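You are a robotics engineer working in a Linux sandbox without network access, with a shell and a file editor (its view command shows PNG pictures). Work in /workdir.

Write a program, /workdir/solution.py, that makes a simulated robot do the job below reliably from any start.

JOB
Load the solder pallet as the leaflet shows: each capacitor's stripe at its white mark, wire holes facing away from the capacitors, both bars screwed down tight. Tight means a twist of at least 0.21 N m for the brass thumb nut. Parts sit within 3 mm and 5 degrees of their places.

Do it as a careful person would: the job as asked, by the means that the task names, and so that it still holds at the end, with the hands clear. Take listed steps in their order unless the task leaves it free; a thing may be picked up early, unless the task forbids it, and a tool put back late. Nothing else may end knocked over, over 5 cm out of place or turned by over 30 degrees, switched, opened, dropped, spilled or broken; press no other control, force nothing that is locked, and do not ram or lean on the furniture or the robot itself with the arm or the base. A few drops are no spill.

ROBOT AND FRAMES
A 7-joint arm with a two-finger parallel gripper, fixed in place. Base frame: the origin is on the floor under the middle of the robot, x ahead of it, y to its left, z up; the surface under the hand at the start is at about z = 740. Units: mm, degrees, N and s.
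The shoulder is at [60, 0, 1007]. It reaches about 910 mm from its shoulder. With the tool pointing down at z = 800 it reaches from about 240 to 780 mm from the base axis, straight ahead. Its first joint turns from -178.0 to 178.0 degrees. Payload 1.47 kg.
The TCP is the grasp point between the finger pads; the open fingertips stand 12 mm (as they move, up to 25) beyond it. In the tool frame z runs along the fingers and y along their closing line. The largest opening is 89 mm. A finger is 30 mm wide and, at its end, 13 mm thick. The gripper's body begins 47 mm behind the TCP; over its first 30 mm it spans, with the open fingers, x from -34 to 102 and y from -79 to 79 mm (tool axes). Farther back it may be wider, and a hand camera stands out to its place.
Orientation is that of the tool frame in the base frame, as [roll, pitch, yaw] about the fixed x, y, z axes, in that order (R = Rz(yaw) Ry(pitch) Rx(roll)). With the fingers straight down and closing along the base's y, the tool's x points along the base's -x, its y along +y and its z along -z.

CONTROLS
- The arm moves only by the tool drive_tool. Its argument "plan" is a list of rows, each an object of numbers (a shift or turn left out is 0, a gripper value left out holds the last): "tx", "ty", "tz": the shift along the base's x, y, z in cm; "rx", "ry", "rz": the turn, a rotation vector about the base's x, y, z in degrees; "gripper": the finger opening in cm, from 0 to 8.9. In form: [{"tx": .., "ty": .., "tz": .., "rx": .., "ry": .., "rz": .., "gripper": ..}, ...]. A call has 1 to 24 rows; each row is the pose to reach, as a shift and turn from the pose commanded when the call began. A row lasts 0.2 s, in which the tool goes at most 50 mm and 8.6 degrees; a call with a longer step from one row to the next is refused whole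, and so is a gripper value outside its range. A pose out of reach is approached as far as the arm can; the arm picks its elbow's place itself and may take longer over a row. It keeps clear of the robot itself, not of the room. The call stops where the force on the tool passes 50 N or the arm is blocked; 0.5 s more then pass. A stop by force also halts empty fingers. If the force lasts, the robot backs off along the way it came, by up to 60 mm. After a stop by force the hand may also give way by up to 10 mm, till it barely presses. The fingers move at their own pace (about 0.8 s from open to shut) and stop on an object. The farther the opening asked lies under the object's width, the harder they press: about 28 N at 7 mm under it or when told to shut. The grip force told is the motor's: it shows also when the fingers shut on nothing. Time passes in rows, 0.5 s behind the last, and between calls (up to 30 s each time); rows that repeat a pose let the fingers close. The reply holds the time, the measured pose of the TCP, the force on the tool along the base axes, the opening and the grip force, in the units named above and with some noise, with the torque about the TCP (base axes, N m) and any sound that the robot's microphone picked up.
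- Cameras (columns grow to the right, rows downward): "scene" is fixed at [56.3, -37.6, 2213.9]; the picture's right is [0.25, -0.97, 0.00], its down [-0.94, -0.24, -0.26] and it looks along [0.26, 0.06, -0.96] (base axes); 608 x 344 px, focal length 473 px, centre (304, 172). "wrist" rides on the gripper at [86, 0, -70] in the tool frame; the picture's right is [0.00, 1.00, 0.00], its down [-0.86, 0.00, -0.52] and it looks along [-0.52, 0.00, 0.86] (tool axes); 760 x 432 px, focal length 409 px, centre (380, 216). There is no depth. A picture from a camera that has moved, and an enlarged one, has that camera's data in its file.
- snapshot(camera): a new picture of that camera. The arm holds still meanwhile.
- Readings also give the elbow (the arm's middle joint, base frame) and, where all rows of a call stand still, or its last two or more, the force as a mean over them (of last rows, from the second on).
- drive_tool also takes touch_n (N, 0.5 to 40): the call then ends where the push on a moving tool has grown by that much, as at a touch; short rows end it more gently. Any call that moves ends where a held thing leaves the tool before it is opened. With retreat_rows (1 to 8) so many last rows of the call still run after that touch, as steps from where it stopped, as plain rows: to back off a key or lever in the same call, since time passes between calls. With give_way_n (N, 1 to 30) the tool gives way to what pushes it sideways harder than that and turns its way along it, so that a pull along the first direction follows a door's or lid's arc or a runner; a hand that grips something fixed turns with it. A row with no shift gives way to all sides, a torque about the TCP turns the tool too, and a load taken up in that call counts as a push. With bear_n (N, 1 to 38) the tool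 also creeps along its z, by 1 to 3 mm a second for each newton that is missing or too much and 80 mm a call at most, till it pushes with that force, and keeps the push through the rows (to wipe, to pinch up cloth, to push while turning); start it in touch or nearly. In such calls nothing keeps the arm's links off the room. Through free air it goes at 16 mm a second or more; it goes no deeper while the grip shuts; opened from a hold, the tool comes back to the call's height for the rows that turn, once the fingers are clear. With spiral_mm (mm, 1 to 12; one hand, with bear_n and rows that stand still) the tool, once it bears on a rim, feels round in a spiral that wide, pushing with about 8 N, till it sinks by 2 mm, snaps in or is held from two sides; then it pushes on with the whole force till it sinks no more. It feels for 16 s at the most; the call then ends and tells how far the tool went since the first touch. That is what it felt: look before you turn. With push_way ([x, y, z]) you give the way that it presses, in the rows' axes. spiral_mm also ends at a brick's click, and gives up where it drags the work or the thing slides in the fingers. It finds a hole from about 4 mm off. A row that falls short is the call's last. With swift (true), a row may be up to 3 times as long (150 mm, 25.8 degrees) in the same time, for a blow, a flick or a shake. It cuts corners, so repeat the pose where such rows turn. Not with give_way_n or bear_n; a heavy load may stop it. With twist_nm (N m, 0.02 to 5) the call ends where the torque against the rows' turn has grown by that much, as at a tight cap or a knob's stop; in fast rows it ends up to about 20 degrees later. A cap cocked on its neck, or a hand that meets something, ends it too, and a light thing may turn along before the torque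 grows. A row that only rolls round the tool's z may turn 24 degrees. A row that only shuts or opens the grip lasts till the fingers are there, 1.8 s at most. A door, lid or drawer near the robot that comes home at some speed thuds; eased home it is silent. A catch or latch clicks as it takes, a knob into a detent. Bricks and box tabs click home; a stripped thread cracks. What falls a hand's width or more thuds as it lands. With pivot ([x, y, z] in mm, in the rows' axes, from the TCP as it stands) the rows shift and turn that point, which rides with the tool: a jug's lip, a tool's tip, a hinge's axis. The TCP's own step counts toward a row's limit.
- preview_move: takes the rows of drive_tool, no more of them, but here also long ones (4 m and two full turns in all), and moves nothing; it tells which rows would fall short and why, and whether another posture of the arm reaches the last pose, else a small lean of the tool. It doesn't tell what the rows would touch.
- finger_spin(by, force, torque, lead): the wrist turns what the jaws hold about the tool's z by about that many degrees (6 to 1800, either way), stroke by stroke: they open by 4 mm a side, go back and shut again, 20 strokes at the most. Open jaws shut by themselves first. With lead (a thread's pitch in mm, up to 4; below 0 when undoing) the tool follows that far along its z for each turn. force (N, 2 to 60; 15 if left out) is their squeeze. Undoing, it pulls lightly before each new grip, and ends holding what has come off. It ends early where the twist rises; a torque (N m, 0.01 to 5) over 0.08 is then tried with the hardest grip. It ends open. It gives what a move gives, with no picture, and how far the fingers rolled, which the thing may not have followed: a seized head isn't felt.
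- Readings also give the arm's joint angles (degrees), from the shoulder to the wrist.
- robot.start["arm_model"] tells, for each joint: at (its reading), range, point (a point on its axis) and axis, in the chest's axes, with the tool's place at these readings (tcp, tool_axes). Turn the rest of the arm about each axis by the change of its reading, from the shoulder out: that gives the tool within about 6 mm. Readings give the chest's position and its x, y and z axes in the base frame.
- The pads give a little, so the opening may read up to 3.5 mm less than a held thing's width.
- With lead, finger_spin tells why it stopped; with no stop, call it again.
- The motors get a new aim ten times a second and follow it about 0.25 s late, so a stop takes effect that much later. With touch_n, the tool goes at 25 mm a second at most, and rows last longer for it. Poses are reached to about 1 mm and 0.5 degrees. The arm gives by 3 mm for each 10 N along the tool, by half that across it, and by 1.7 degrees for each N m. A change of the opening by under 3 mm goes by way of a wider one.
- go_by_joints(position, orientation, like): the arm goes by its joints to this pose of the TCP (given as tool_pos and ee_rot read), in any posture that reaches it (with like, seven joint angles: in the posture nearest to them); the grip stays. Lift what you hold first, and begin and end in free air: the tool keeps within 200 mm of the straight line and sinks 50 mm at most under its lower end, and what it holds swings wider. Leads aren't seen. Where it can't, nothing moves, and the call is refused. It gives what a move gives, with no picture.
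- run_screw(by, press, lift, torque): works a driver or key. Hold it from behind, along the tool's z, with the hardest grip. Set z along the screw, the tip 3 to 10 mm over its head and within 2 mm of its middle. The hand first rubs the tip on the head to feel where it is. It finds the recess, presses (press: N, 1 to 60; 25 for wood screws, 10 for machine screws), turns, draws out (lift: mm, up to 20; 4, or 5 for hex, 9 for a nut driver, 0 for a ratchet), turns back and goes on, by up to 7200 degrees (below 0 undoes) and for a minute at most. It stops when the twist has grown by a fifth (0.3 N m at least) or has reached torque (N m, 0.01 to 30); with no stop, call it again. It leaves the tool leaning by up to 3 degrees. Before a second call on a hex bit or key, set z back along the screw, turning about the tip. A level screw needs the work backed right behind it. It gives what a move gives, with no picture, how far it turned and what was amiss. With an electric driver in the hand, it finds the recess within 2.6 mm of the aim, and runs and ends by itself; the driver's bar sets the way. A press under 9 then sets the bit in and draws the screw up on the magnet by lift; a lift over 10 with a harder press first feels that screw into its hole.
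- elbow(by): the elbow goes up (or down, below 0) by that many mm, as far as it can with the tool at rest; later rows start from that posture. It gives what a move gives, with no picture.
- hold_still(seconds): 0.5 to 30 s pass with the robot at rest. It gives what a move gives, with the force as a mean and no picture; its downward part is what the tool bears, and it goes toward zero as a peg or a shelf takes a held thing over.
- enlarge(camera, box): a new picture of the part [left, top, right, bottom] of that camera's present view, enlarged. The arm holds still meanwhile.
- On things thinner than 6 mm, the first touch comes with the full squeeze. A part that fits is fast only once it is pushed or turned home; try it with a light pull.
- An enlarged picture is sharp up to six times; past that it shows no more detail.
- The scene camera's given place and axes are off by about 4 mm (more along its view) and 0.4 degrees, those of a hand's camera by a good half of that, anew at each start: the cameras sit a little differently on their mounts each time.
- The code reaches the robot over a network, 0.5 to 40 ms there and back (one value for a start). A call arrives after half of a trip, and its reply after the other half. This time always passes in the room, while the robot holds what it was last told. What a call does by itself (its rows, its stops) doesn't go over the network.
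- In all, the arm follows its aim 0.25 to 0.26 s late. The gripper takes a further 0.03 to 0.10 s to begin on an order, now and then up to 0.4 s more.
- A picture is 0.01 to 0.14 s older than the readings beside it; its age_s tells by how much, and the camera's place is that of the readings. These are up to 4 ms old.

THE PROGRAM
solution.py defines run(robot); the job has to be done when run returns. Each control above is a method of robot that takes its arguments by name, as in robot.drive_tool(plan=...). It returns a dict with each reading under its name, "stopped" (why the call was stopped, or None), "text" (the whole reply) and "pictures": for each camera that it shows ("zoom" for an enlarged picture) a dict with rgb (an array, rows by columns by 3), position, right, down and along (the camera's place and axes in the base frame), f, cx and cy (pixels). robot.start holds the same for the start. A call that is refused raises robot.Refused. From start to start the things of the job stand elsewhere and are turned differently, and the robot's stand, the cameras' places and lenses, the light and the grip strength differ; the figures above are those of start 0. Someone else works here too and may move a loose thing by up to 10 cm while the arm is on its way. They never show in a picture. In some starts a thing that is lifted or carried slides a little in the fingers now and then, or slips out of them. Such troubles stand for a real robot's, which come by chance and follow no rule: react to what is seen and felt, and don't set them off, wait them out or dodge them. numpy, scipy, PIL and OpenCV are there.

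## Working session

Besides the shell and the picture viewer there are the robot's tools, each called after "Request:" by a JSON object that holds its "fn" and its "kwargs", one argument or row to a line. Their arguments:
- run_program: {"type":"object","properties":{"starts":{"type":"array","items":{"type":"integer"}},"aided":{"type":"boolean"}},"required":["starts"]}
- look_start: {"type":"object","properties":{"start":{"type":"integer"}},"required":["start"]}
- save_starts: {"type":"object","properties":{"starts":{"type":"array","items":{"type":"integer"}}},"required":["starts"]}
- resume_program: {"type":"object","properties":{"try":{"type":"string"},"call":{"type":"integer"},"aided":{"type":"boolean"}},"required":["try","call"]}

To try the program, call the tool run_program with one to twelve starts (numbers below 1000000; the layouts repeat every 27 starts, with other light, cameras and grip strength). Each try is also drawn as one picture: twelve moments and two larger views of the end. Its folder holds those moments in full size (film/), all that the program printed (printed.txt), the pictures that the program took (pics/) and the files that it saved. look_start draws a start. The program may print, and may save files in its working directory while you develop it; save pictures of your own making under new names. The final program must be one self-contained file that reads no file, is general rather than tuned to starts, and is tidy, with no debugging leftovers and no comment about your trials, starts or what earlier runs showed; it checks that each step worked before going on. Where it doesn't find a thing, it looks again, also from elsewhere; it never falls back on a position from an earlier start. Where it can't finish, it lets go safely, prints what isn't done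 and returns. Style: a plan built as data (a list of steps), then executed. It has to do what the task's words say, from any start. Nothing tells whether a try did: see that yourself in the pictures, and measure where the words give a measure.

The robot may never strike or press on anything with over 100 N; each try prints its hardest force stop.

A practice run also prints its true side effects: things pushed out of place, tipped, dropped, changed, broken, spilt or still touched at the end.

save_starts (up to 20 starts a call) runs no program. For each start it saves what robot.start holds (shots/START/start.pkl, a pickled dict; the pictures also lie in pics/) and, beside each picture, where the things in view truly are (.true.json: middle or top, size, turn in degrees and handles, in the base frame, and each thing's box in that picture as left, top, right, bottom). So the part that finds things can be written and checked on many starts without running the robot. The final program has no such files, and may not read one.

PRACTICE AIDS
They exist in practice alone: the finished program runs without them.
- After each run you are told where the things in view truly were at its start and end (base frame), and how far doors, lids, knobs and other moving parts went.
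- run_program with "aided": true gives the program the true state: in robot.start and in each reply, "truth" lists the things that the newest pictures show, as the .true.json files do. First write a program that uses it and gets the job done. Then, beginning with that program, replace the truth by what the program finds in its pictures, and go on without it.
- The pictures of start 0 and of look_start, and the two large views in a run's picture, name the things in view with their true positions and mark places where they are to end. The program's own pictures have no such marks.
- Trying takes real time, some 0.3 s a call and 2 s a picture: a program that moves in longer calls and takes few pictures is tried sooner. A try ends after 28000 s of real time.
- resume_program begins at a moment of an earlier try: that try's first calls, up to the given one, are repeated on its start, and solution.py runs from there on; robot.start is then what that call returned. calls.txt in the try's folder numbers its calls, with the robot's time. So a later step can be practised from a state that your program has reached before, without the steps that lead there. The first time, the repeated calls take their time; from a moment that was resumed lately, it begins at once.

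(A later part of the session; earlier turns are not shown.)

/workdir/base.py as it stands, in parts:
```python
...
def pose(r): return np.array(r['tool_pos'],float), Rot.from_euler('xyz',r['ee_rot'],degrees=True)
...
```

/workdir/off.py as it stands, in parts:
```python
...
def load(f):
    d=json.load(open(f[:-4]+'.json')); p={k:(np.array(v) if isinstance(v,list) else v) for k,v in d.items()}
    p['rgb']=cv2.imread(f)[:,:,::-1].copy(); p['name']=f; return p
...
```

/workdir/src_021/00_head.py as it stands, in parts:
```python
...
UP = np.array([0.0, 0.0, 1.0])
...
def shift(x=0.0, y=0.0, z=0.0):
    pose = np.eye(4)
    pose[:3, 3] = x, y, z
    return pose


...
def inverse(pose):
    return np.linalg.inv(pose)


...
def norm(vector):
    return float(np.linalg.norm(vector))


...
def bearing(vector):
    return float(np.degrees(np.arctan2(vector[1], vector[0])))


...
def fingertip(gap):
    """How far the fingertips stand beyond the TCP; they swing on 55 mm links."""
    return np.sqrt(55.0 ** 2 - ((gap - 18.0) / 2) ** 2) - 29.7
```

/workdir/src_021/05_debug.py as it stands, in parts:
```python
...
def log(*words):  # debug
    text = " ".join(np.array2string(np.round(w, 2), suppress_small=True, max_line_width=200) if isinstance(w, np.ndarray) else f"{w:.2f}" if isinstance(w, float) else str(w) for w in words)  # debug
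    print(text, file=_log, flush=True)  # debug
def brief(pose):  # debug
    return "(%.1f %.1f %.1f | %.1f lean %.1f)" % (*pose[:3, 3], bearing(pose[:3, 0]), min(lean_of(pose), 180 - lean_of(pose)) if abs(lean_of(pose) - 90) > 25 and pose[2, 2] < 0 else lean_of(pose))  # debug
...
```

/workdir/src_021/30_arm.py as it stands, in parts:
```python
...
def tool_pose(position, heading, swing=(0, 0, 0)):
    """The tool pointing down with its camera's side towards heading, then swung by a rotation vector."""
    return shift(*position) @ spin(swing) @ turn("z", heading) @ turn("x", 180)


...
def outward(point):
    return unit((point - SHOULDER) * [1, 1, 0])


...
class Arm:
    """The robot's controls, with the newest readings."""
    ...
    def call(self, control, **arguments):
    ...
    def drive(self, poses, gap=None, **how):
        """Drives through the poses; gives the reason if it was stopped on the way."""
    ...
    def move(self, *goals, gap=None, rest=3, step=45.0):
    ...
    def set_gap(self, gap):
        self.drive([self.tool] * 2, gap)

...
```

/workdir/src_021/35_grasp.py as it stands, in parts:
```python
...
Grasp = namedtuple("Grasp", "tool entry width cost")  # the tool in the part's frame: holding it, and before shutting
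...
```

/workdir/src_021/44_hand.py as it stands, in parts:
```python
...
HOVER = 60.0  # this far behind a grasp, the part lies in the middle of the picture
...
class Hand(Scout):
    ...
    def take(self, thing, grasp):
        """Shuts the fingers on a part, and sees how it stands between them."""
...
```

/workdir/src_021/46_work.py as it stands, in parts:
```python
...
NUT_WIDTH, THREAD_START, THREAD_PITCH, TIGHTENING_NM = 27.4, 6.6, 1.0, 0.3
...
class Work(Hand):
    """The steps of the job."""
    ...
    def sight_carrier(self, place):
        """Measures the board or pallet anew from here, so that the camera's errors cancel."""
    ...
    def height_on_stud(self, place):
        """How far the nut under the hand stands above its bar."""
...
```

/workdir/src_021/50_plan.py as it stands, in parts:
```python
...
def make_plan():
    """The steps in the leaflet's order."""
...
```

```bash
cd /workdir && grep -h "finger_spin" runs/021_start61/log.txt | sed -e "s/{'by'.*'lead': 1.0}//" -e 's/clock:.*torque: \(\[[^]]*\]\)/ T\1/' -e 's/joint angles.*\]\]//' | cut -c1-420; echo; for s in 90 91 104 106 107 110 111 112 117 118; do echo "== $s"; grep -h -E "finger_spin|^  nut " runs/021_start$s/log.txt | sed -E 's/.*finger_spin.*\} \(([^|]*)\|.*gap ([0-9.]+).*fingers rolled: ([-0-9.]+).*/\1 gap \2 rolled \3/' | cut -c1-100 | tr '\n' ';'; echo; done
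```

```text
   #615 990.70 finger_spin 0  (427.0 27.0 831.5 | -176.4 lean 0.8) gap 41.70 F [-0.1, 0.1, 0.1] q [-43  -8  48 148  11  38 172]    T[0.01, 0.02, -0.05]; finger_gap: 41.7; grasp_force: 0.0; ; fingers rolled: 1080.0; strokes: 7
   #616 1052.10 finger_spin 0  (426.7 26.8 829.0 | 163.1 lean 1.1) gap 41.70 F [0.2, 0.8, 0.1] q [-73 -22  78 146  34  44 176]    T[-0.01, 0.01, -0.02]; finger_gap: 41.7; grasp_force: 0.2; ; fingers rolled: 920.0; strokes: 6
   #617 1078.00 finger_spin 0  (426.5 26.8 828.5 | -175.4 lean 1.1) gap 42.20 F [-1.2, -0.1, -0.7] q [-69 -16  74 147  26  41 160] it turns too hard, or the strokes slip, at about 0.26 N m   T[0.01, 0.02, 0.01]; finger_gap: 42.2; grasp_force: 0.1; ; fingers rolled: 140.0; strokes: 3; stopped: it turns too hard, or the strokes slip, at about 0.26 N m
   #618 1113.80 finger_spin 0  (426.6 27.1 830.2 | -58.3 lean 0.5) gap 42.20 F [-0.7, 0.5, 0.3] q [-40  -8  45 148   9  38  55] the twist at the wrist rose to the torque asked for   T[0.02, 0.03, -0.04]; finger_gap: 42.2; grasp_force: 0.0; ; fingers rolled: 243.0; strokes: 4; stopped: the twist at the wrist rose to the torque asked for
   #724 1356.60 finger_spin 0  (426.9 -110.3 830.6 | -167.0 lean 0.9) gap 42.40 F [-0.7, -0.4, 0.1] q [-19  -3   2 146  -1  37 152]    T[0.02, -0.02, 0.0]; finger_gap: 42.4; grasp_force: 0.0; ; fingers rolled: 1050.0; strokes: 7
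   #725 1416.00 finger_spin 0  (426.5 -110.6 827.6 | -167.7 lean 0.9) gap 42.40 F [-0.7, -0.2, -0.6] q [-14  -2  -2 145  -1  38 152]    T[-0.02, -0.02, 0.0]; finger_gap: 42.4; grasp_force: 0.0; ; fingers rolled: 900.0; strokes: 6
   #726 1481.50 finger_spin 0  (427.8 -110.4 828.3 | -167.5 lean 1.0) gap 41.30 F [0.0, 0.2, 0.2] q [-12  -2  -4 145  -1  38 152]    T[0.03, -0.03, 0.0]; finger_gap: 41.3; grasp_force: 0.1; ; fingers rolled: 900.0; strokes: 6
   #727 1547.20 finger_spin 0  (426.2 -111.5 829.9 | -166.8 lean 1.2) gap 42.40 F [-0.4, -0.1, -0.6] q [-12  -2  -5 145   0  39 150]    T[0.03, 0.01, 0.0]; finger_gap: 42.4; grasp_force: 0.1; ; fingers rolled: 900.0; strokes: 6
   #738 1624.40 finger_spin 0  (424.8 -110.4 831.2 | -35.9 lean 0.1) gap 42.80 F [0.7, 0.1, 0.7] q [ -8  -4  -9 146  -1  37  20]    T[-0.02, -0.04, 0.0]; finger_gap: 42.8; grasp_force: 0.1; ; fingers rolled: 800.0; strokes: 7
   #739 1686.30 finger_spin 0  (424.0 -110.2 831.1 | -8.8 lean 0.2) gap 42.00 F [0.3, 0.3, -0.8] q [ -8  -4  -9 146  -1  37  -8]    T[0.01, -0.01, -0.01]; finger_gap: 42.0; grasp_force: 0.1; ; fingers rolled: 513.0; strokes: 8
   #740 1757.70 finger_spin 0  (422.6 -109.8 832.6 | -37.7 lean 0.3) gap 41.50 F [-0.1, -0.2, 0.3] q [-10  -4  -7 146   0  37  21]    T[-0.01, -0.01, -0.01]; finger_gap: 41.5; grasp_force: 0.1; ; fingers rolled: 810.0; strokes: 8
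   #741 1819.00 finger_spin 0  (423.0 -110.2 834.3 | -19.3 lean 0.7) gap 42.30 F [0.1, 0.0, -0.7] q [ -9  -4  -8 146   0  38   2] the twist at the wrist rose to the torque asked for   T[-0.01, 0.03, -0.05]; finger_gap: 42.3; grasp_force: 0.0; ; fingers rolled: 504.0; strokes: 8; stopped: the twist at the wrist rose to the torque asked for

== 90
527.1 127.3 831.1  gap 41.80 rolled 1060.0;526.9 126.8 828.4  gap 41.80 rolled 900.0;527.1 127.3 828.6  gap 41.80 rolled 208.0;  nut 0.93 [-0.2   0.12  0.84];527.1 -10.6 830.2  gap 41.60 rolled 1060.0;527.0 -10.8 826.8  gap 41.60 rolled 1080.0;526.6 -11.2 827.3  gap 41.60 rolled 31.0;  nut 0.93 [-0.2   0.09  0.53];
== 91
427.2 227.2 829.9  gap 42.10 rolled 1050.0;427.0 226.9 828.0  gap 42.60 rolled 900.0;427.0 227.4 828.5  gap 41.60 rolled 681.0;  nut 0.95 [-0.22  0.16  0.61];427.0 89.0 831.0  gap 41.70 rolled 1050.0;426.5 88.9 828.2  gap 41.70 rolled 900.0;427.8 88.7 828.4  gap 41.70 rolled 439.0;  nut 0.94 [-0.19 -0.16  0.6 ];
== 104
426.3 127.1 830.2  gap 41.60 rolled 1050.0;426.4 127.0 827.8  gap 41.60 rolled 900.0;426.7 127.7 827.4  gap 41.60 rolled 234.0;  nut 0.92 [-0.17  0.08  0.59];427.0 -10.7 830.2  gap 42.10 rolled 1050.0;426.7 -10.4 827.2  gap 42.10 rolled 900.0;426.8 -10.9 826.2  gap 42.20 rolled 233.0;  nut 0.94 [ 0.07 -0.08  0.74];
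== 106
426.5 176.5 831.3  gap 41.80 rolled 1050.0;427.1 177.3 828.3  gap 41.80 rolled 900.0;427.1 177.4 827.6  gap 41.80 rolled 208.0;  nut 0.93 [-0.2   0.03  0.75];426.9 38.9 830.9  gap 42.20 rolled 1050.0;426.7 39.1 828.1  gap 42.20 rolled 910.0;426.8 39.1 827.6  gap 42.90 rolled 223.0;  nut 0.92 [ 0.   -0.22  0.76];
== 107
477.4 77.4 832.3  gap 41.90 rolled 1050.0;476.9 77.1 830.4  gap 41.90 rolled 900.0;476.9 77.1 829.9  gap 41.70 rolled 234.0;  nut 0.91 [-0.22  0.12  0.62];476.9 -61.0 828.9  gap 42.10 rolled 1050.0;477.0 -60.6 827.0  gap 42.10 rolled 900.0;476.9 -60.8 826.2  gap 42.40 rolled 234.0;  nut 0.93 [-0.2  -0.09  0.76];
== 110
526.5 76.6 832.7  gap 41.90 rolled 1060.0;526.8 77.0 830.8  gap 41.90 rolled 900.0;526.5 76.8 829.4  gap 41.90 rolled 208.0;  nut 0.94 [-0.11  0.05  0.56];526.9 -60.5 831.1  gap 41.80 rolled 1080.0;526.6 -61.0 828.9  gap 41.80 rolled 890.0;526.6 -60.8 828.2  gap 41.80 rolled 208.0;  nut 0.93 [-0.16 -0.13  0.41];
== 111
477.5 177.6 832.2  gap 42.00 rolled 1060.0;476.9 176.8 829.9  gap 42.00 rolled 890.0;476.3 177.0 829.3  gap 41.70 rolled 594.0;476.4 177.1 829.2  gap 42.10 rolled 2.0;  nut 0.90 [-0.13 -0.07  0.91];476.7 39.4 831.4  gap 42.30 rolled 1050.0;477.0 40.0 829.1  gap 42.30 rolled 900.0;476.2 39.6 827.6  gap 42.70 rolled 382.0;  nut 0.94 [-0.14 -0.15  0.83];
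== 112
526.8 76.5 831.4  gap 41.90 rolled 1060.0;527.2 76.9 829.3  gap 41.90 rolled 900.0;526.9 76.7 828.1  gap 41.90 rolled 229.0;  nut 0.91 [-0.03  0.14  0.99];526.5 -60.8 831.0  gap 42.00 rolled 1060.0;527.6 -60.6 828.6  gap 42.00 rolled 900.0;526.6 -61.1 828.1  gap 42.60 rolled 234.0;  nut 0.93 [-0.04 -0.    0.79];
== 117
526.7 127.2 830.8  gap 41.80 rolled 1060.0;526.8 127.1 827.8  gap 41.80 rolled 900.0;526.9 127.3 827.5  gap 41.80 rolled 208.0;  nut 0.94 [-0.08 -0.09  0.81];526.8 -11.1 830.7  gap 41.30 rolled 1060.0;527.2 -10.6 827.8  gap 41.30 rolled 900.0;527.1 -10.7 827.5  gap 41.30 rolled 208.0;  nut 0.93 [-0.14 -0.07  0.65];
== 118
426.9 227.0 833.1  gap 41.80 rolled 1050.0;427.4 227.4 830.4  gap 41.80 rolled 900.0;427.3 226.9 830.1  gap 41.80 rolled 322.0;  nut 0.91 [-0.13  0.26  0.88];426.9 88.9 830.7  gap 41.80 rolled 1060.0;426.9 89.2 828.1  gap 41.80 rolled 890.0;426.6 88.7 826.7  gap 41.80 rolled 234.0;  nut 0.86 [ 0.19 -0.03  0.69];
```

View /workdir/runs/021_start130/film.png

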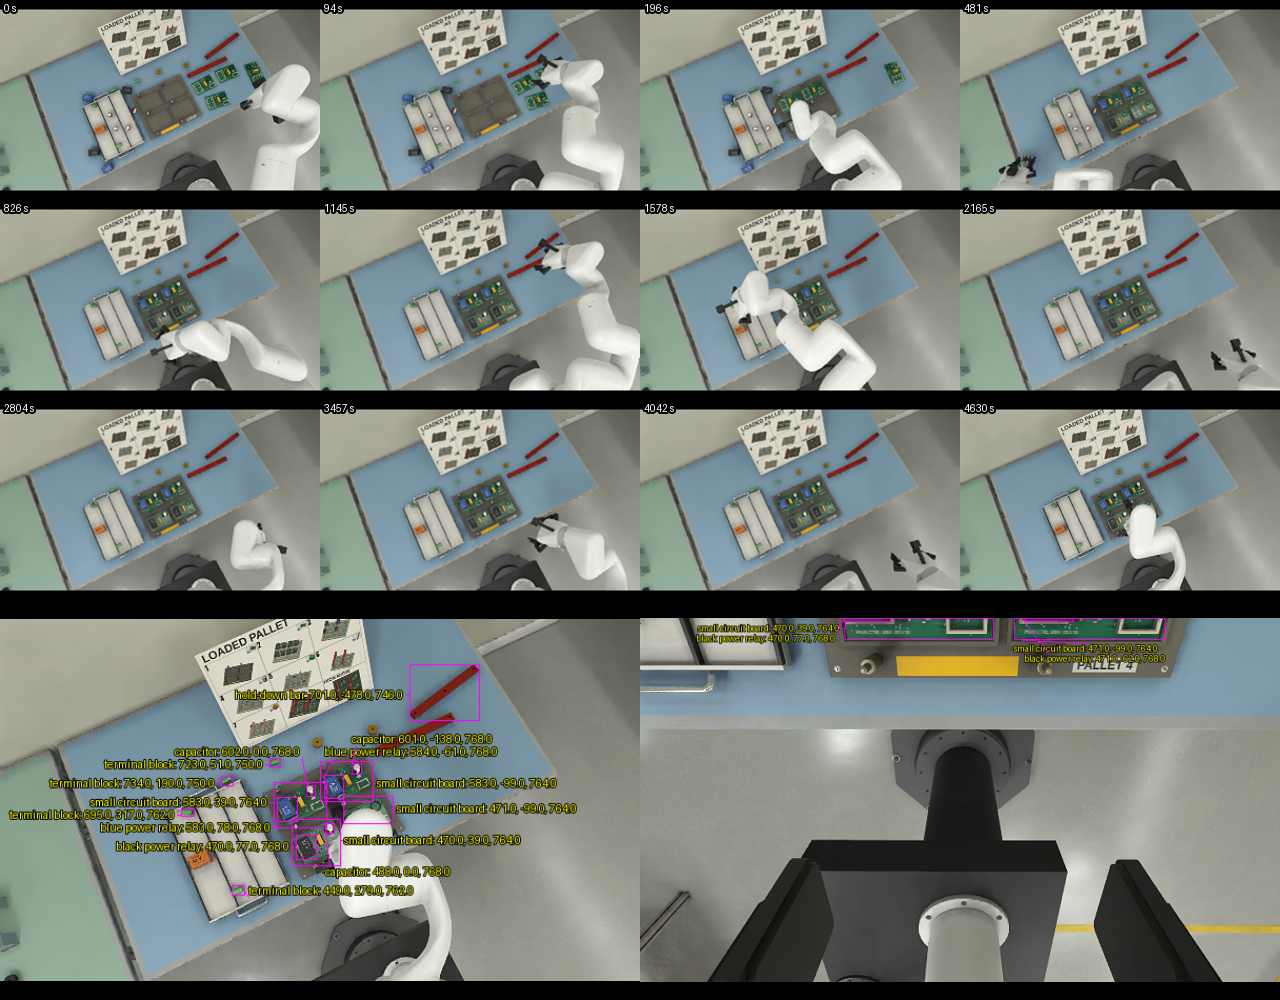

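```bash
cd /workdir && cat build.py && sed -n 1,30p x4.py && sed -n '720,726p' runs/021_start61/calls.txt | cut -c1-200
grep -h -E "^STEP put a|held thing left" runs/01[89]*/log.txt runs/02*/log.txt | awk '/^STEP/{k=$4" "$5; n[k]++} /^TROUBLE/{d[k]++} END{for(k in n) print k, n[k], d[k]+0}'
```

```text
import glob,sys,re
final='final' in sys.argv
extra=[a for a in sys.argv[1:] if a.endswith('.py')]
fs=sorted(glob.glob('src/*.py'))
s=''.join(open(f).read() for f in fs if not(final and 'debug' in f))+''.join('\n\n'+open(f).read() for f in extra)
if final: s=''.join(l for l in s.splitlines(True) if not l.rstrip().endswith('# debug'))
open('solution.py','w').write(s); compile(s,'solution.py','exec'); print(len(s.splitlines()),'lines')
def run(robot):
    a=Arm(robot)
    a.move(tool_pose([380,-120,900],-45))
    for h in (-95.6,84.4,88.9,-91.1,179):
      for p in ([511.7,-220,776],[535,84.6,787]):
        T=tool_pose(p,h); poses=a.route([shift(z=60)@T,T],200,40)
        r=robot.preview_move(plan=rows_for(poses,a.tool)); log(h,p,len(poses),r['text'][:300])
720 1291.8 s drive_tool
721 1293.1 s drive_tool
722 1294.9 s drive_tool
723 1295.0 s enlarge
724 1356.6 s finger_spin
725 1416.0 s finger_spin
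726 1481.5 s finger_spin
terminal block 152 12
board on 167 15
bar on 72 4
thumb nut 70 1
capacitor on 163 5
black relay 82 7
blue relay 82 6
```

```bash
cd /workdir && cat > x5.py <<'E'
def run(robot):
    a=Arm(robot)
    def nut():
        r=robot.snapshot(camera='wrist')
        return [(t['centre'],t.get('turn',t.get('yaw'))) for t in r['truth'] if 'nut' in t['name'] and abs(t['centre'][1]+110)<20] or r['truth'][:1]
    log(nut())
    for i in range(9):
        r=a.call('finger_spin',by=330,force=15,torque=0.3,lead=1.0)
        log('SPIN',r.get('fingers rolled'),r.get('strokes'),r['stopped'],brief(a.tool),nut())
    for force in (30,60):
        r=a.call('finger_spin',by=150,force=force,torque=0.3,lead=1.0)
        log('SPIN',force,r.get('fingers rolled'),r.get('strokes'),r['stopped'],brief(a.tool),nut())
    a.drive([a.tool]*2,0)
    for i in range(14):
        r=a.call('drive_tool',plan=[{'rz':-1.5},{'rz':-3},{'rz':-3}])
        log('ROLL',r['torque'],r['grasp_force'],brief(a.tool),nut() if i%2 else '')
    a.set_gap(40)
E
python build.py x5.py; python - <<'E'
import json,glob
f=glob.glob('/workdir/shots/7/pics/*wrist*.true.json') or glob.glob('/workdir/shots/7/pics/*.true.json'); print(f, str(json.load(open(f[0])))[:500])
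E
```

```text
2058 lines
['/workdir/shots/7/pics/000_wrist.true.json'] {'time_s': 0.0, 'things': [{'name': 'small circuit board', 'centre': [319.0, -483.0, 753.0], 'size': [120.0, 80.0, 26.0], 'yaw': 93.0, 'tilt': 0, 'foot_top_z': [740.0, 766.0], 'box': [139, 0, 286, 17]}, {'name': 'small circuit board', 'centre': [323.0, -330.0, 753.0], 'size': [120.0, 80.0, 26.0], 'yaw': -112.0, 'tilt': 0, 'foot_top_z': [740.0, 766.0], 'box': [345, 0, 460, 43]}, {'name': 'small circuit board', 'centre': [435.0, -602.0, 753.0], 'size': [120.0, 80.0, 26.0], 'yaw': 102.0, 'tilt': 0,
```

Request:
{"fn": "resume_program", "kwargs": {
  "try": "021_start61",
  "call": 723,
  "aided": true
}}

```text
start 61: the program ran to its end; ended at 1154 s after 46 calls; force stops 0; side effects: none; picture: runs/022_start61/film.png
truly, at the start (base frame, mm): small circuit board middle [319.0, -483.0, 753.0], turned 93.0 degrees; small circuit board middle [323.0, -330.0, 753.0], turned -112.0 degrees; small circuit board middle [435.0, -602.0, 753.0], turned 102.0 degrees; small circuit board middle [453.0, -354.0, 753.0], turned -104.0 degrees; blue power relay middle [267.0, 57.0, 755.0], turned -177.0 degrees; blue power relay middle [536.0, 376.0, 755.0], turned 50.0 degrees; black power relay middle [381.0, 347.0, 755.0], turned -81.0 degrees; black power relay middle [663.0, 223.0, 755.0], turned 157.0 degrees; capacitor middle [573.0, 129.0, 767.0], turned 141.0 degrees; capacitor middle [492.0, 211.0, 767.0], turned -125.0 degrees; capacitor middle [418.0, 193.0, 767.0], turned 104.0 degrees; capacitor middle [322.0, 283.0, 767.0], turned 168.0 degrees; terminal block middle [503.0, 271.0, 762.0], turned -68.0 degrees; terminal block middle [363.0, 207.0, 762.0], turned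 107.0 degrees; terminal block middle [655.0, 14.0, 750.0], turned -179.0 degrees; terminal block middle [485.0, 130.0, 762.0], turned 99.0 degrees
truly, at the end (base frame, mm): small circuit board middle [360.0, -75.0, 768.0], turned -66.0 degrees; small circuit board middle [484.0, -11.0, 764.0], turned -90.0 degrees; small circuit board middle [435.0, -602.0, 753.0], turned 102.0 degrees; small circuit board middle [484.0, -148.0, 764.0], turned -90.0 degrees; blue power relay middle [267.0, 57.0, 755.0], turned -177.0 degrees; blue power relay middle [536.0, 376.0, 755.0], turned 50.0 degrees; black power relay middle [381.0, 347.0, 755.0], turned -81.0 degrees; black power relay middle [663.0, 223.0, 755.0], turned 157.0 degrees; capacitor middle [573.0, 129.0, 767.0], turned 141.0 degrees; capacitor middle [389.0, -50.0, 772.0], turned -90.0 degrees; capacitor middle [502.0, -187.0, 768.0], turned -90.0 degrees; capacitor middle [322.0, 283.0, 767.0], turned 168.0 degrees; terminal block middle [503.0, 271.0, 762.0], turned -68.0 degrees; terminal block middle [346.0, -45.0, 770.0], turned -89.0 degrees; terminal block middle [459.0, -187.0, 763.0], turned -90.0 degrees; terminal block middle [485.0, 130.0, 762.0], turned 100.0 degrees
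```

```bash
cd /workdir && cat > x5.py <<'E'
def run(robot):
    work, steps = Work(robot), make_plan()
    a=work.arm
    for s in steps:
        if s.words.startswith('find') or ' bar on' in s.words or 'put a thumb' in s.words:
            log('STEP',s.words); s.action(work,*s.arguments)
        elif s.words.startswith('screw'):
            log('STEP',s.words); thing=s.arguments[0].thing
            def nut():
                r=robot.snapshot(camera='wrist')
                return [(t['centre'],t['yaw']) for t in r['truth'] if 'nut' in t['name'] and norm(np.array(t['centre'])-thing.middle)<20]
            position=thing.pose[:3, 3] + (7 + fingertip(NUT_WIDTH)) * UP
            tool = inverse(thing.pose) @ tool_pose(position, bearing(outward(position)))
            work.take(thing, Grasp(tool, tool, NUT_WIDTH, 0))
            log(nut()); force=15 if 'left' in s.words else 30
            for i in range(12):
                r=a.call('finger_spin',by=300,force=force,torque=0.3,lead=1.0)
                log('SPIN',force,r.get('fingers rolled'),r.get('strokes'),r['stopped'],brief(a.tool),nut())
                if r['stopped']: break
            a.drive([a.tool]*2,0)
            for i in range(10):
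                r=a.call('drive_tool',plan=[{'rz':-1},{'rz':-2},{'rz':-2}])
                log('ROLL',r['torque'],r['grasp_force'],a.gap,brief(a.tool),nut() if i%3==0 else '')
                if abs(r['torque'][2])>.42: break
            a.set_gap(40)
            a.move(shift(z=HOVER) @ a.tool, step=20)
            work.sight_carrier(s.arguments[0]); work.height_on_stud(s.arguments[0])
E
python build.py x5.py
```

```text
2068 lines
```

Request:
{"fn": "run_program", "kwargs": {
  "starts": [61,91],
  "aided": true
}}

```text
start 61: the program ran to its end; ended at 869 s after 269 calls; force stops 0; side effects: none; picture: runs/023_start61/film.png
truly, at the start (base frame, mm): small circuit board middle [319.0, -483.0, 753.0], turned 93.0 degrees; small circuit board middle [323.0, -330.0, 753.0], turned -112.0 degrees; small circuit board middle [435.0, -602.0, 753.0], turned 102.0 degrees; small circuit board middle [453.0, -354.0, 753.0], turned -104.0 degrees; blue power relay middle [267.0, 57.0, 755.0], turned -177.0 degrees; blue power relay middle [536.0, 376.0, 755.0], turned 50.0 degrees; black power relay middle [381.0, 347.0, 755.0], turned -81.0 degrees; black power relay middle [663.0, 223.0, 755.0], turned 157.0 degrees; capacitor middle [573.0, 129.0, 767.0], turned 141.0 degrees; capacitor middle [492.0, 211.0, 767.0], turned -125.0 degrees; capacitor middle [418.0, 193.0, 767.0], turned 104.0 degrees; capacitor middle [322.0, 283.0, 767.0], turned 168.0 degrees; terminal block middle [503.0, 271.0, 762.0], turned -68.0 degrees; terminal block middle [363.0, 207.0, 762.0], turned 107.0 degrees; terminal block middle [655.0, 14.0, 750.0], turned -179.0 degrees; terminal block middle [485.0, 130.0, 762.0], turned 99.0 degrees
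truly, at the end (base frame, mm): small circuit board middle [319.0, -483.0, 753.0], turned 93.0 degrees; small circuit board middle [323.0, -330.0, 753.0], turned -112.0 degrees; small circuit board middle [435.0, -602.0, 753.0], turned 102.0 degrees; small circuit board middle [453.0, -354.0, 753.0], turned -104.0 degrees; blue power relay middle [267.0, 57.0, 755.0], turned -177.0 degrees; blue power relay middle [536.0, 376.0, 755.0], turned 50.0 degrees; black power relay middle [381.0, 347.0, 755.0], turned -81.0 degrees; black power relay middle [663.0, 223.0, 755.0], turned 157.0 degrees; capacitor middle [573.0, 129.0, 767.0], turned 141.0 degrees; capacitor middle [492.0, 211.0, 767.0], turned -125.0 degrees; capacitor middle [418.0, 193.0, 767.0], turned 104.0 degrees; capacitor middle [322.0, 283.0, 767.0], turned 168.0 degrees; terminal block middle [503.0, 271.0, 762.0], turned -68.0 degrees; terminal block middle [363.0, 207.0, 762.0], turned 107.0 degrees; terminal block middle [655.0, 14.0, 750.0], turned -179.0 degrees; terminal block middle [485.0, 130.0, 762.0], turned 99.0 degrees

start 91: the program ran to its end; ended at 965 s after 240 calls; force stops 0; side effects: none; picture: runs/023_start91/film.png
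truly, at the start (base frame, mm): small circuit board middle [334.0, -287.0, 753.0], turned -89.0 degrees; small circuit board middle [312.0, -117.0, 753.0], turned -88.0 degrees; small circuit board middle [474.0, -288.0, 753.0], turned -80.0 degrees; small circuit board middle [440.0, -125.0, 753.0], turned -103.0 degrees; blue power relay middle [290.0, 551.0, 755.0], turned -98.0 degrees; blue power relay middle [644.0, 304.0, 755.0], turned 84.0 degrees; black power relay middle [418.0, 559.0, 755.0], turned 23.0 degrees; black power relay middle [540.0, 563.0, 755.0], turned -107.0 degrees; capacitor middle [553.0, 411.0, 767.0], turned -70.0 degrees; capacitor middle [492.0, 411.0, 767.0], turned -125.0 degrees; capacitor middle [407.0, 421.0, 767.0], turned 91.0 degrees; capacitor middle [322.0, 424.0, 767.0], turned 122.0 degrees; terminal block middle [281.0, 334.0, 750.0], turned 106.0 degrees; terminal block middle [653.0, 380.0, 750.0], turned 177.0 degrees; terminal block middle [649.0, 136.0, 750.0], turned -143.0 degrees; terminal block middle [275.0, 251.0, 750.0], turned -105.0 degrees
truly, at the end (base frame, mm): small circuit board middle [334.0, -287.0, 753.0], turned -89.0 degrees; small circuit board middle [312.0, -117.0, 753.0], turned -88.0 degrees; small circuit board middle [474.0, -288.0, 753.0], turned -80.0 degrees; small circuit board middle [440.0, -125.0, 753.0], turned -103.0 degrees; blue power relay middle [290.0, 551.0, 755.0], turned -98.0 degrees; blue power relay middle [644.0, 304.0, 755.0], turned 84.0 degrees; black power relay middle [418.0, 559.0, 755.0], turned 23.0 degrees; black power relay middle [540.0, 563.0, 755.0], turned -107.0 degrees; capacitor middle [553.0, 411.0, 767.0], turned -70.0 degrees; capacitor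 middle [492.0, 411.0, 767.0], turned -125.0 degrees; capacitor middle [407.0, 421.0, 767.0], turned 91.0 degrees; capacitor middle [322.0, 424.0, 767.0], turned 122.0 degrees; terminal block middle [281.0, 334.0, 750.0], turned 106.0 degrees; terminal block middle [649.0, 136.0, 750.0], turned -143.0 degrees; terminal block middle [275.0, 251.0, 750.0], turned -105.0 degrees; hold-down bar middle [425.0, 227.0, 789.0], turned 90.0 degrees
```

```bash
cd /workdir && for s in 61 91; do echo == $s; grep -E "^STEP scr|^SPIN|^ROLL|^\[|^  nut|TROUBLE" runs/023_start$s/log.txt | cut -c1-170; done
```

```text
== 61
TROUBLE the arm was stopped in row 9: the held thing left the tool; the commanded pose is now the measured one
STEP screw down the nut on the left stud
[]
SPIN 15 300.00 3 None (426.9 27.3 833.3 | -115.9 lean 0.2) []
SPIN 15 300.00 3 None (426.7 27.0 832.0 | -56.2 lean 0.5) []
SPIN 15 300.00 4 None (426.6 26.9 831.1 | 3.8 lean 0.7) []
SPIN 15 300.00 3 None (426.3 26.6 829.8 | -116.2 lean 1.2) []
SPIN 15 300.00 3 None (426.3 26.8 828.7 | -56.6 lean 1.4) []
SPIN 15 300.00 4 None (426.6 26.7 827.9 | 3.3 lean 1.8) []
SPIN 15 300.00 3 None (426.1 26.6 827.2 | -116.9 lean 2.1) []
SPIN 15 119.00 4 the twist at the wrist rose to the torque asked for (426.8 28.0 827.2 | 50.1 lean 2.1) []
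ROLL [0.03, 0.0, 0.05] 19.90 27.70 (426.9 28.1 827.3 | 48.2 lean 2.1) []
ROLL [-0.04, -0.01, -0.02] 19.90 27.70 (427.0 28.3 827.2 | 46.0 lean 2.1) 
ROLL [0.0, 0.0, 0.0] 19.60 27.70 (427.0 28.2 827.2 | 44.2 lean 1.9) 
ROLL [0.0, -0.01, 0.05] 19.70 27.30 (426.8 27.9 827.2 | 41.9 lean 2.0) []
ROLL [0.02, 0.01, 0.13] 19.90 27.30 (427.1 28.1 827.2 | 40.4 lean 2.0) 
ROLL [-0.03, 0.0, 0.26] 20.00 27.30 (427.2 28.2 827.2 | 38.3 lean 2.2) 
ROLL [0.02, -0.01, 0.21] 20.00 27.30 (426.9 28.0 827.2 | 36.3 lean 2.3) []
ROLL [0.0, 0.02, 0.28] 20.00 27.60 (426.9 27.9 827.2 | 34.3 lean 2.0) 
ROLL [0.08, 0.02, 0.12] 19.80 27.60 (427.0 27.9 827.2 | 32.2 lean 1.9) 
ROLL [-0.02, 0.01, 0.2] 20.20 27.80 (427.1 28.0 827.1 | 30.2 lean 2.0) []
  nut 0.92 [-0.33  0.5   0.58]
TROUBLE the fingers did not shut on the thumb nut
STEP screw down the nut on the right stud
[]
SPIN 30 300.00 3 None (426.6 -111.0 834.1 | -137.1 lean 0.5) []
SPIN 30 300.00 3 None (426.9 -110.6 833.1 | -77.0 lean 0.6) []
SPIN 30 300.00 4 None (426.8 -110.7 832.1 | -17.4 lean 0.9) []
SPIN 30 300.00 3 None (427.2 -110.5 830.9 | -137.5 lean 0.7) []
SPIN 30 300.00 3 None (427.2 -110.4 830.1 | -77.7 lean 1.2) []
SPIN 30 300.00 4 None (426.6 -110.0 829.1 | -17.7 lean 1.9) []
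SPIN 30 300.00 3 None (427.2 -110.4 828.3 | -137.5 lean 1.9) []
SPIN 30 300.00 3 None (426.2 -110.7 828.0 | -76.7 lean 2.0) []
SPIN 30 300.00 4 None (427.9 -110.4 829.4 | -16.2 lean 2.1) []
SPIN 30 300.00 3 None (426.6 -110.6 829.5 | -136.0 lean 2.2) []
SPIN 30 300.00 3 None (426.8 -110.0 830.6 | -75.3 lean 2.5) []
SPIN 30 300.00 5 None (427.4 -109.7 831.9 | -135.2 lean 2.4) []
ROLL [0.0, 0.01, 0.21] 19.90 27.10 (427.6 -109.6 831.9 | -137.1 lean 2.4) []
ROLL [-0.05, 0.04, 0.27] 20.00 27.10 (427.7 -109.6 831.9 | -138.9 lean 2.3) 
ROLL [-0.06, -0.08, 0.29] 19.80 27.80 (428.1 -109.1 832.1 | -141.0 lean 2.2) 
ROLL [-0.04, -0.1, 0.22] 19.90 27.80 (428.1 -109.1 832.1 | -143.0 lean 2.0) []
ROLL [-0.03, -0.07, 0.19] 20.00 27.80 (427.8 -109.4 832.1 | -145.3 lean 2.2) 
ROLL [-0.1, -0.07, 0.2] 19.80 27.90 (428.0 -109.4 832.2 | -147.1 lean 2.1) 
ROLL [-0.11, -0.08, 0.13] 19.70 27.90 (428.2 -109.4 832.2 | -149.0 lean 2.0) []
ROLL [-0.05, -0.06, 0.11] 19.10 27.90 (428.2 -109.5 832.3 | -151.1 lean 2.1) 
ROLL [-0.05, -0.05, 0.15] 19.20 27.90 (428.4 -109.5 832.2 | -153.0 lean 2.0) 
ROLL [-0.07, -0.09, 0.1] 19.80 27.90 (428.5 -109.9 832.4 | -155.1 lean 2.1) []
  nut 0.91 [ 0.16 -0.25  0.91]
== 91
STEP screw down the nut on the left stud
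[]
SPIN 15 300.00 3 None (426.9 227.4 832.0 | -88.6 lean 0.2) []
SPIN 15 300.00 3 None (427.0 227.0 831.4 | -28.8 lean 0.5) []
SPIN 15 300.00 4 None (427.0 226.8 830.6 | 31.1 lean 0.6) []
SPIN 15 300.00 3 None (426.8 227.0 830.0 | -88.8 lean 0.3) []
SPIN 15 300.00 3 None (426.5 226.8 829.5 | -29.4 lean 0.8) []
SPIN 15 300.00 4 None (426.7 226.6 829.5 | 31.0 lean 1.2) []
SPIN 15 300.00 3 None (426.7 227.4 828.6 | -88.7 lean 1.2) []
SPIN 15 300.00 5 None (426.9 226.7 828.6 | 150.5 lean 1.1) []
SPIN 15 300.00 4 None (426.8 225.8 828.4 | -89.6 lean 1.3) []
SPIN 15 300.00 4 None (426.3 226.9 828.8 | -30.7 lean 1.2) []
SPIN 15 300.00 4 None (426.4 227.0 828.8 | 29.0 lean 1.6) []
SPIN 15 300.00 6 None (427.0 227.2 828.8 | 28.0 lean 1.2) []
ROLL [-0.06, -0.08, 0.04] 22.20 27.10 (427.1 227.1 828.8 | 26.0 lean 1.4) []
ROLL [-0.09, -0.05, 0.08] 21.40 27.10 (427.3 227.2 828.8 | 24.0 lean 1.2) 
ROLL [0.05, 0.01, 0.23] 22.00 27.10 (427.1 227.1 828.9 | 22.3 lean 1.2) 
ROLL [-0.04, -0.01, 0.18] 21.90 27.80 (427.4 227.2 828.8 | 20.3 lean 1.1) []
ROLL [-0.09, -0.02, 0.21] 21.90 27.80 (427.4 227.1 828.8 | 18.1 lean 1.4) 
ROLL [-0.06, 0.0, 0.18] 22.00 27.80 (427.6 227.3 828.9 | 16.1 lean 1.2) 
ROLL [0.0, -0.02, 0.15] 22.50 27.90 (427.3 227.3 828.9 | 14.3 lean 0.9) []
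ROLL [-0.02, -0.02, 0.18] 21.90 27.90 (427.5 227.2 828.9 | 12.3 lean 1.2) 
ROLL [-0.01, -0.01, 0.04] 22.00 27.90 (427.5 227.1 829.0 | 9.9 lean 1.3) 
ROLL [-0.14, -0.06, 0.1] 21.70 27.90 (427.3 227.0 829.0 | 8.1 lean 1.3) []
  nut 0.93 [-0.23 -0.09  0.63]
TROUBLE the spot for the thumb nut is not free
STEP screw down the nut on the right stud
[]
SPIN 30 300.00 3 None (426.0 89.1 834.8 | -106.2 lean 0.3) []
SPIN 30 300.00 3 None (426.7 88.7 833.7 | -46.1 lean 0.4) []
SPIN 30 300.00 4 None (426.1 89.3 832.6 | 14.2 lean 0.9) []
SPIN 30 300.00 3 None (426.5 90.0 832.7 | -106.4 lean 1.1) []
SPIN 30 300.00 3 None (426.3 89.5 831.4 | -46.1 lean 0.9) []
SPIN 30 300.00 4 None (426.4 89.7 830.4 | 13.7 lean 1.5) []
SPIN 30 300.00 3 None (426.3 88.8 829.3 | -106.3 lean 1.3) []
SPIN 30 300.00 3 None (426.5 89.1 829.1 | -46.0 lean 1.6) []
SPIN 30 300.00 5 None (426.2 89.5 829.7 | -11.1 lean 1.4) []
SPIN 30 300.00 5 None (425.8 89.8 829.7 | -71.1 lean 1.0) []
SPIN 30 152.00 4 the twist at the wrist rose to the torque asked for (426.5 89.4 829.5 | 12.6 lean 0.9) []
ROLL [-0.03, 0.01, 0.27] 22.30 27.40 (426.4 89.4 829.5 | 11.3 lean 0.9) []
ROLL [-0.01, 0.02, 0.2] 21.60 27.40 (426.5 89.4 829.5 | 9.4 lean 0.9) 
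ROLL [-0.09, -0.05, 0.17] 21.50 27.40 (426.4 89.4 829.5 | 6.9 lean 0.8) 
ROLL [-0.01, 0.01, 0.18] 22.00 28.10 (426.3 89.3 829.5 | 5.2 lean 0.8) []
ROLL [0.03, 0.0, 0.11] 21.70 28.10 (426.3 89.3 829.5 | 3.3 lean 0.8) 
ROLL [0.04, -0.01, 0.13] 22.00 28.10 (426.3 89.3 829.4 | 1.2 lean 0.8) 
ROLL [0.02, -0.03, 0.16] 22.00 28.10 (426.3 89.3 829.4 | -0.9 lean 0.8) []
ROLL [0.01, 0.05, 0.13] 22.00 28.10 (426.3 89.2 829.4 | -2.8 lean 0.9) 
ROLL [0.05, -0.01, 0.06] 21.70 27.70 (426.3 89.2 829.4 | -4.9 lean 0.9) 
ROLL [-0.07, 0.02, 0.06] 22.30 27.70 (426.7 89.2 829.4 | -7.2 lean 1.0) []
  nut 0.92 [-0.11 -0.05  0.7 ]
```

```bash
cd /workdir && cat > x5.py <<'E'
def run(robot):
    work, steps = Work(robot), make_plan()
    a=work.arm
    for s in steps:
        if s.words.startswith('find') or ' bar on' in s.words or 'put a thumb' in s.words:
            log('STEP',s.words); s.action(work,*s.arguments)
        elif s.words.startswith('screw'):
            log('STEP',s.words); thing=s.arguments[0].thing
            position=thing.pose[:3, 3] + (7 + fingertip(NUT_WIDTH)) * UP
            tool = inverse(thing.pose) @ tool_pose(position, bearing(outward(position)))
            work.take(thing, Grasp(tool, tool, NUT_WIDTH, 0))
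            def stroke(thr,step):
                a.set_gap(36); a.move(tool_pose(a.tool[:3,3]*[0,0,1]+thing.pose[:3,3]*[1,1,0],bearing(outward(position))+20)); a.set_gap(0)
                h=bearing(a.tool[:3,0])
                r=a.call('drive_tool',plan=[{'rz':-step*(i+1)} for i in range(24)],twist_nm=thr)
                ts=[r['torque'][2]]+[a.call('hold_still',seconds=0.5)['torque'][2] for i in range(4)]
                log('ROLL',thr,step,(r['stopped'] or '')[:50],'turned',h-bearing(a.tool[:3,0]),ts,r['grasp_force'],a.gap,r['force'])
            stroke(0.2,2)
            left=2300
            while left>0:
                r=a.call('finger_spin',by=max(6,min(left,1080)),force=15,torque=0.3,lead=1.0)
                log('SPIN',r.get('fingers rolled'),r.get('strokes'),r['stopped'],brief(a.tool))
                left=0 if r['stopped'] else left-r['fingers rolled']
            for thr in (.2,.22,.24,.24,.26,.26,.28,.28,.3,.33): stroke(thr,2 if 'left' in s.words else 1.4)
            a.set_gap(40)
            a.move(shift(z=HOVER) @ a.tool, step=20)
            work.sight_carrier(s.arguments[0]); work.height_on_stud(s.arguments[0])
E
python build.py x5.py; grep -h "grasp_force" runs/023_start61/log.txt | head -1 | cut -c1-100
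```

```text
2068 lines
   #137 253.40 finger_spin 0 {'by': 300, 'force': 15, 'torque': 0.3, 'lead': 1.0} (426.9 27.3 833.3 
```

Request:
{"fn": "run_program", "kwargs": {
  "starts": [61,91],
  "aided": true
}}

```text
start 61: the program ran to its end; ended at 947 s after 401 calls; force stops 0; side effects: none; picture: runs/024_start61/film.png
truly, at the start (base frame, mm): small circuit board middle [319.0, -483.0, 753.0], turned 93.0 degrees; small circuit board middle [323.0, -330.0, 753.0], turned -112.0 degrees; small circuit board middle [435.0, -602.0, 753.0], turned 102.0 degrees; small circuit board middle [453.0, -354.0, 753.0], turned -104.0 degrees; blue power relay middle [267.0, 57.0, 755.0], turned -177.0 degrees; blue power relay middle [536.0, 376.0, 755.0], turned 50.0 degrees; black power relay middle [381.0, 347.0, 755.0], turned -81.0 degrees; black power relay middle [663.0, 223.0, 755.0], turned 157.0 degrees; capacitor middle [573.0, 129.0, 767.0], turned 141.0 degrees; capacitor middle [492.0, 211.0, 767.0], turned -125.0 degrees; capacitor middle [418.0, 193.0, 767.0], turned 104.0 degrees; capacitor middle [322.0, 283.0, 767.0], turned 168.0 degrees; terminal block middle [503.0, 271.0, 762.0], turned -68.0 degrees; terminal block middle [363.0, 207.0, 762.0], turned 107.0 degrees; terminal block middle [655.0, 14.0, 750.0], turned -179.0 degrees; terminal block middle [485.0, 130.0, 762.0], turned 99.0 degrees
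truly, at the end (base frame, mm): small circuit board middle [319.0, -483.0, 753.0], turned 93.0 degrees; small circuit board middle [323.0, -330.0, 753.0], turned -112.0 degrees; small circuit board middle [435.0, -602.0, 753.0], turned 102.0 degrees; small circuit board middle [453.0, -354.0, 753.0], turned -104.0 degrees; blue power relay middle [267.0, 57.0, 755.0], turned -177.0 degrees; blue power relay middle [536.0, 376.0, 755.0], turned 50.0 degrees; black power relay middle [381.0, 347.0, 755.0], turned -81.0 degrees; black power relay middle [663.0, 223.0, 755.0], turned 157.0 degrees; capacitor middle [573.0, 129.0, 767.0], turned 141.0 degrees; capacitor middle [492.0, 211.0, 767.0], turned -125.0 degrees; capacitor middle [418.0, 193.0, 767.0], turned 104.0 degrees; capacitor middle [322.0, 283.0, 767.0], turned 168.0 degrees; terminal block middle [503.0, 271.0, 762.0], turned -68.0 degrees; terminal block middle [363.0, 207.0, 762.0], turned 107.0 degrees; terminal block middle [655.0, 14.0, 750.0], turned -179.0 degrees; terminal block middle [485.0, 130.0, 762.0], turned 99.0 degrees

start 91: the program ran to its end; ended at 939 s after 359 calls; force stops 0; side effects: none; picture: runs/024_start91/film.png
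truly, at the start (base frame, mm): small circuit board middle [334.0, -287.0, 753.0], turned -89.0 degrees; small circuit board middle [312.0, -117.0, 753.0], turned -88.0 degrees; small circuit board middle [474.0, -288.0, 753.0], turned -80.0 degrees; small circuit board middle [440.0, -125.0, 753.0], turned -103.0 degrees; blue power relay middle [290.0, 551.0, 755.0], turned -98.0 degrees; blue power relay middle [644.0, 304.0, 755.0], turned 84.0 degrees; black power relay middle [418.0, 559.0, 755.0], turned 23.0 degrees; black power relay middle [540.0, 563.0, 755.0], turned -107.0 degrees; capacitor middle [553.0, 411.0, 767.0], turned -70.0 degrees; capacitor middle [492.0, 411.0, 767.0], turned -125.0 degrees; capacitor middle [407.0, 421.0, 767.0], turned 91.0 degrees; capacitor middle [322.0, 424.0, 767.0], turned 122.0 degrees; terminal block middle [281.0, 334.0, 750.0], turned 106.0 degrees; terminal block middle [653.0, 380.0, 750.0], turned 177.0 degrees; terminal block middle [649.0, 136.0, 750.0], turned -143.0 degrees; terminal block middle [275.0, 251.0, 750.0], turned -105.0 degrees
truly, at the end (base frame, mm): small circuit board middle [334.0, -287.0, 753.0], turned -89.0 degrees; small circuit board middle [312.0, -117.0, 753.0], turned -88.0 degrees; small circuit board middle [474.0, -288.0, 753.0], turned -80.0 degrees; small circuit board middle [440.0, -125.0, 753.0], turned -103.0 degrees; blue power relay middle [290.0, 551.0, 755.0], turned -98.0 degrees; blue power relay middle [644.0, 304.0, 755.0], turned 84.0 degrees; black power relay middle [418.0, 559.0, 755.0], turned 23.0 degrees; black power relay middle [540.0, 563.0, 755.0], turned -107.0 degrees; capacitor middle [553.0, 411.0, 767.0], turned -70.0 degrees; capacitor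 middle [492.0, 411.0, 767.0], turned -125.0 degrees; capacitor middle [407.0, 421.0, 767.0], turned 91.0 degrees; capacitor middle [322.0, 424.0, 767.0], turned 122.0 degrees; terminal block middle [281.0, 334.0, 750.0], turned 106.0 degrees; terminal block middle [649.0, 136.0, 750.0], turned -143.0 degrees; terminal block middle [275.0, 251.0, 750.0], turned -105.0 degrees; hold-down bar middle [427.0, 90.0, 789.0], turned 90.0 degrees
```

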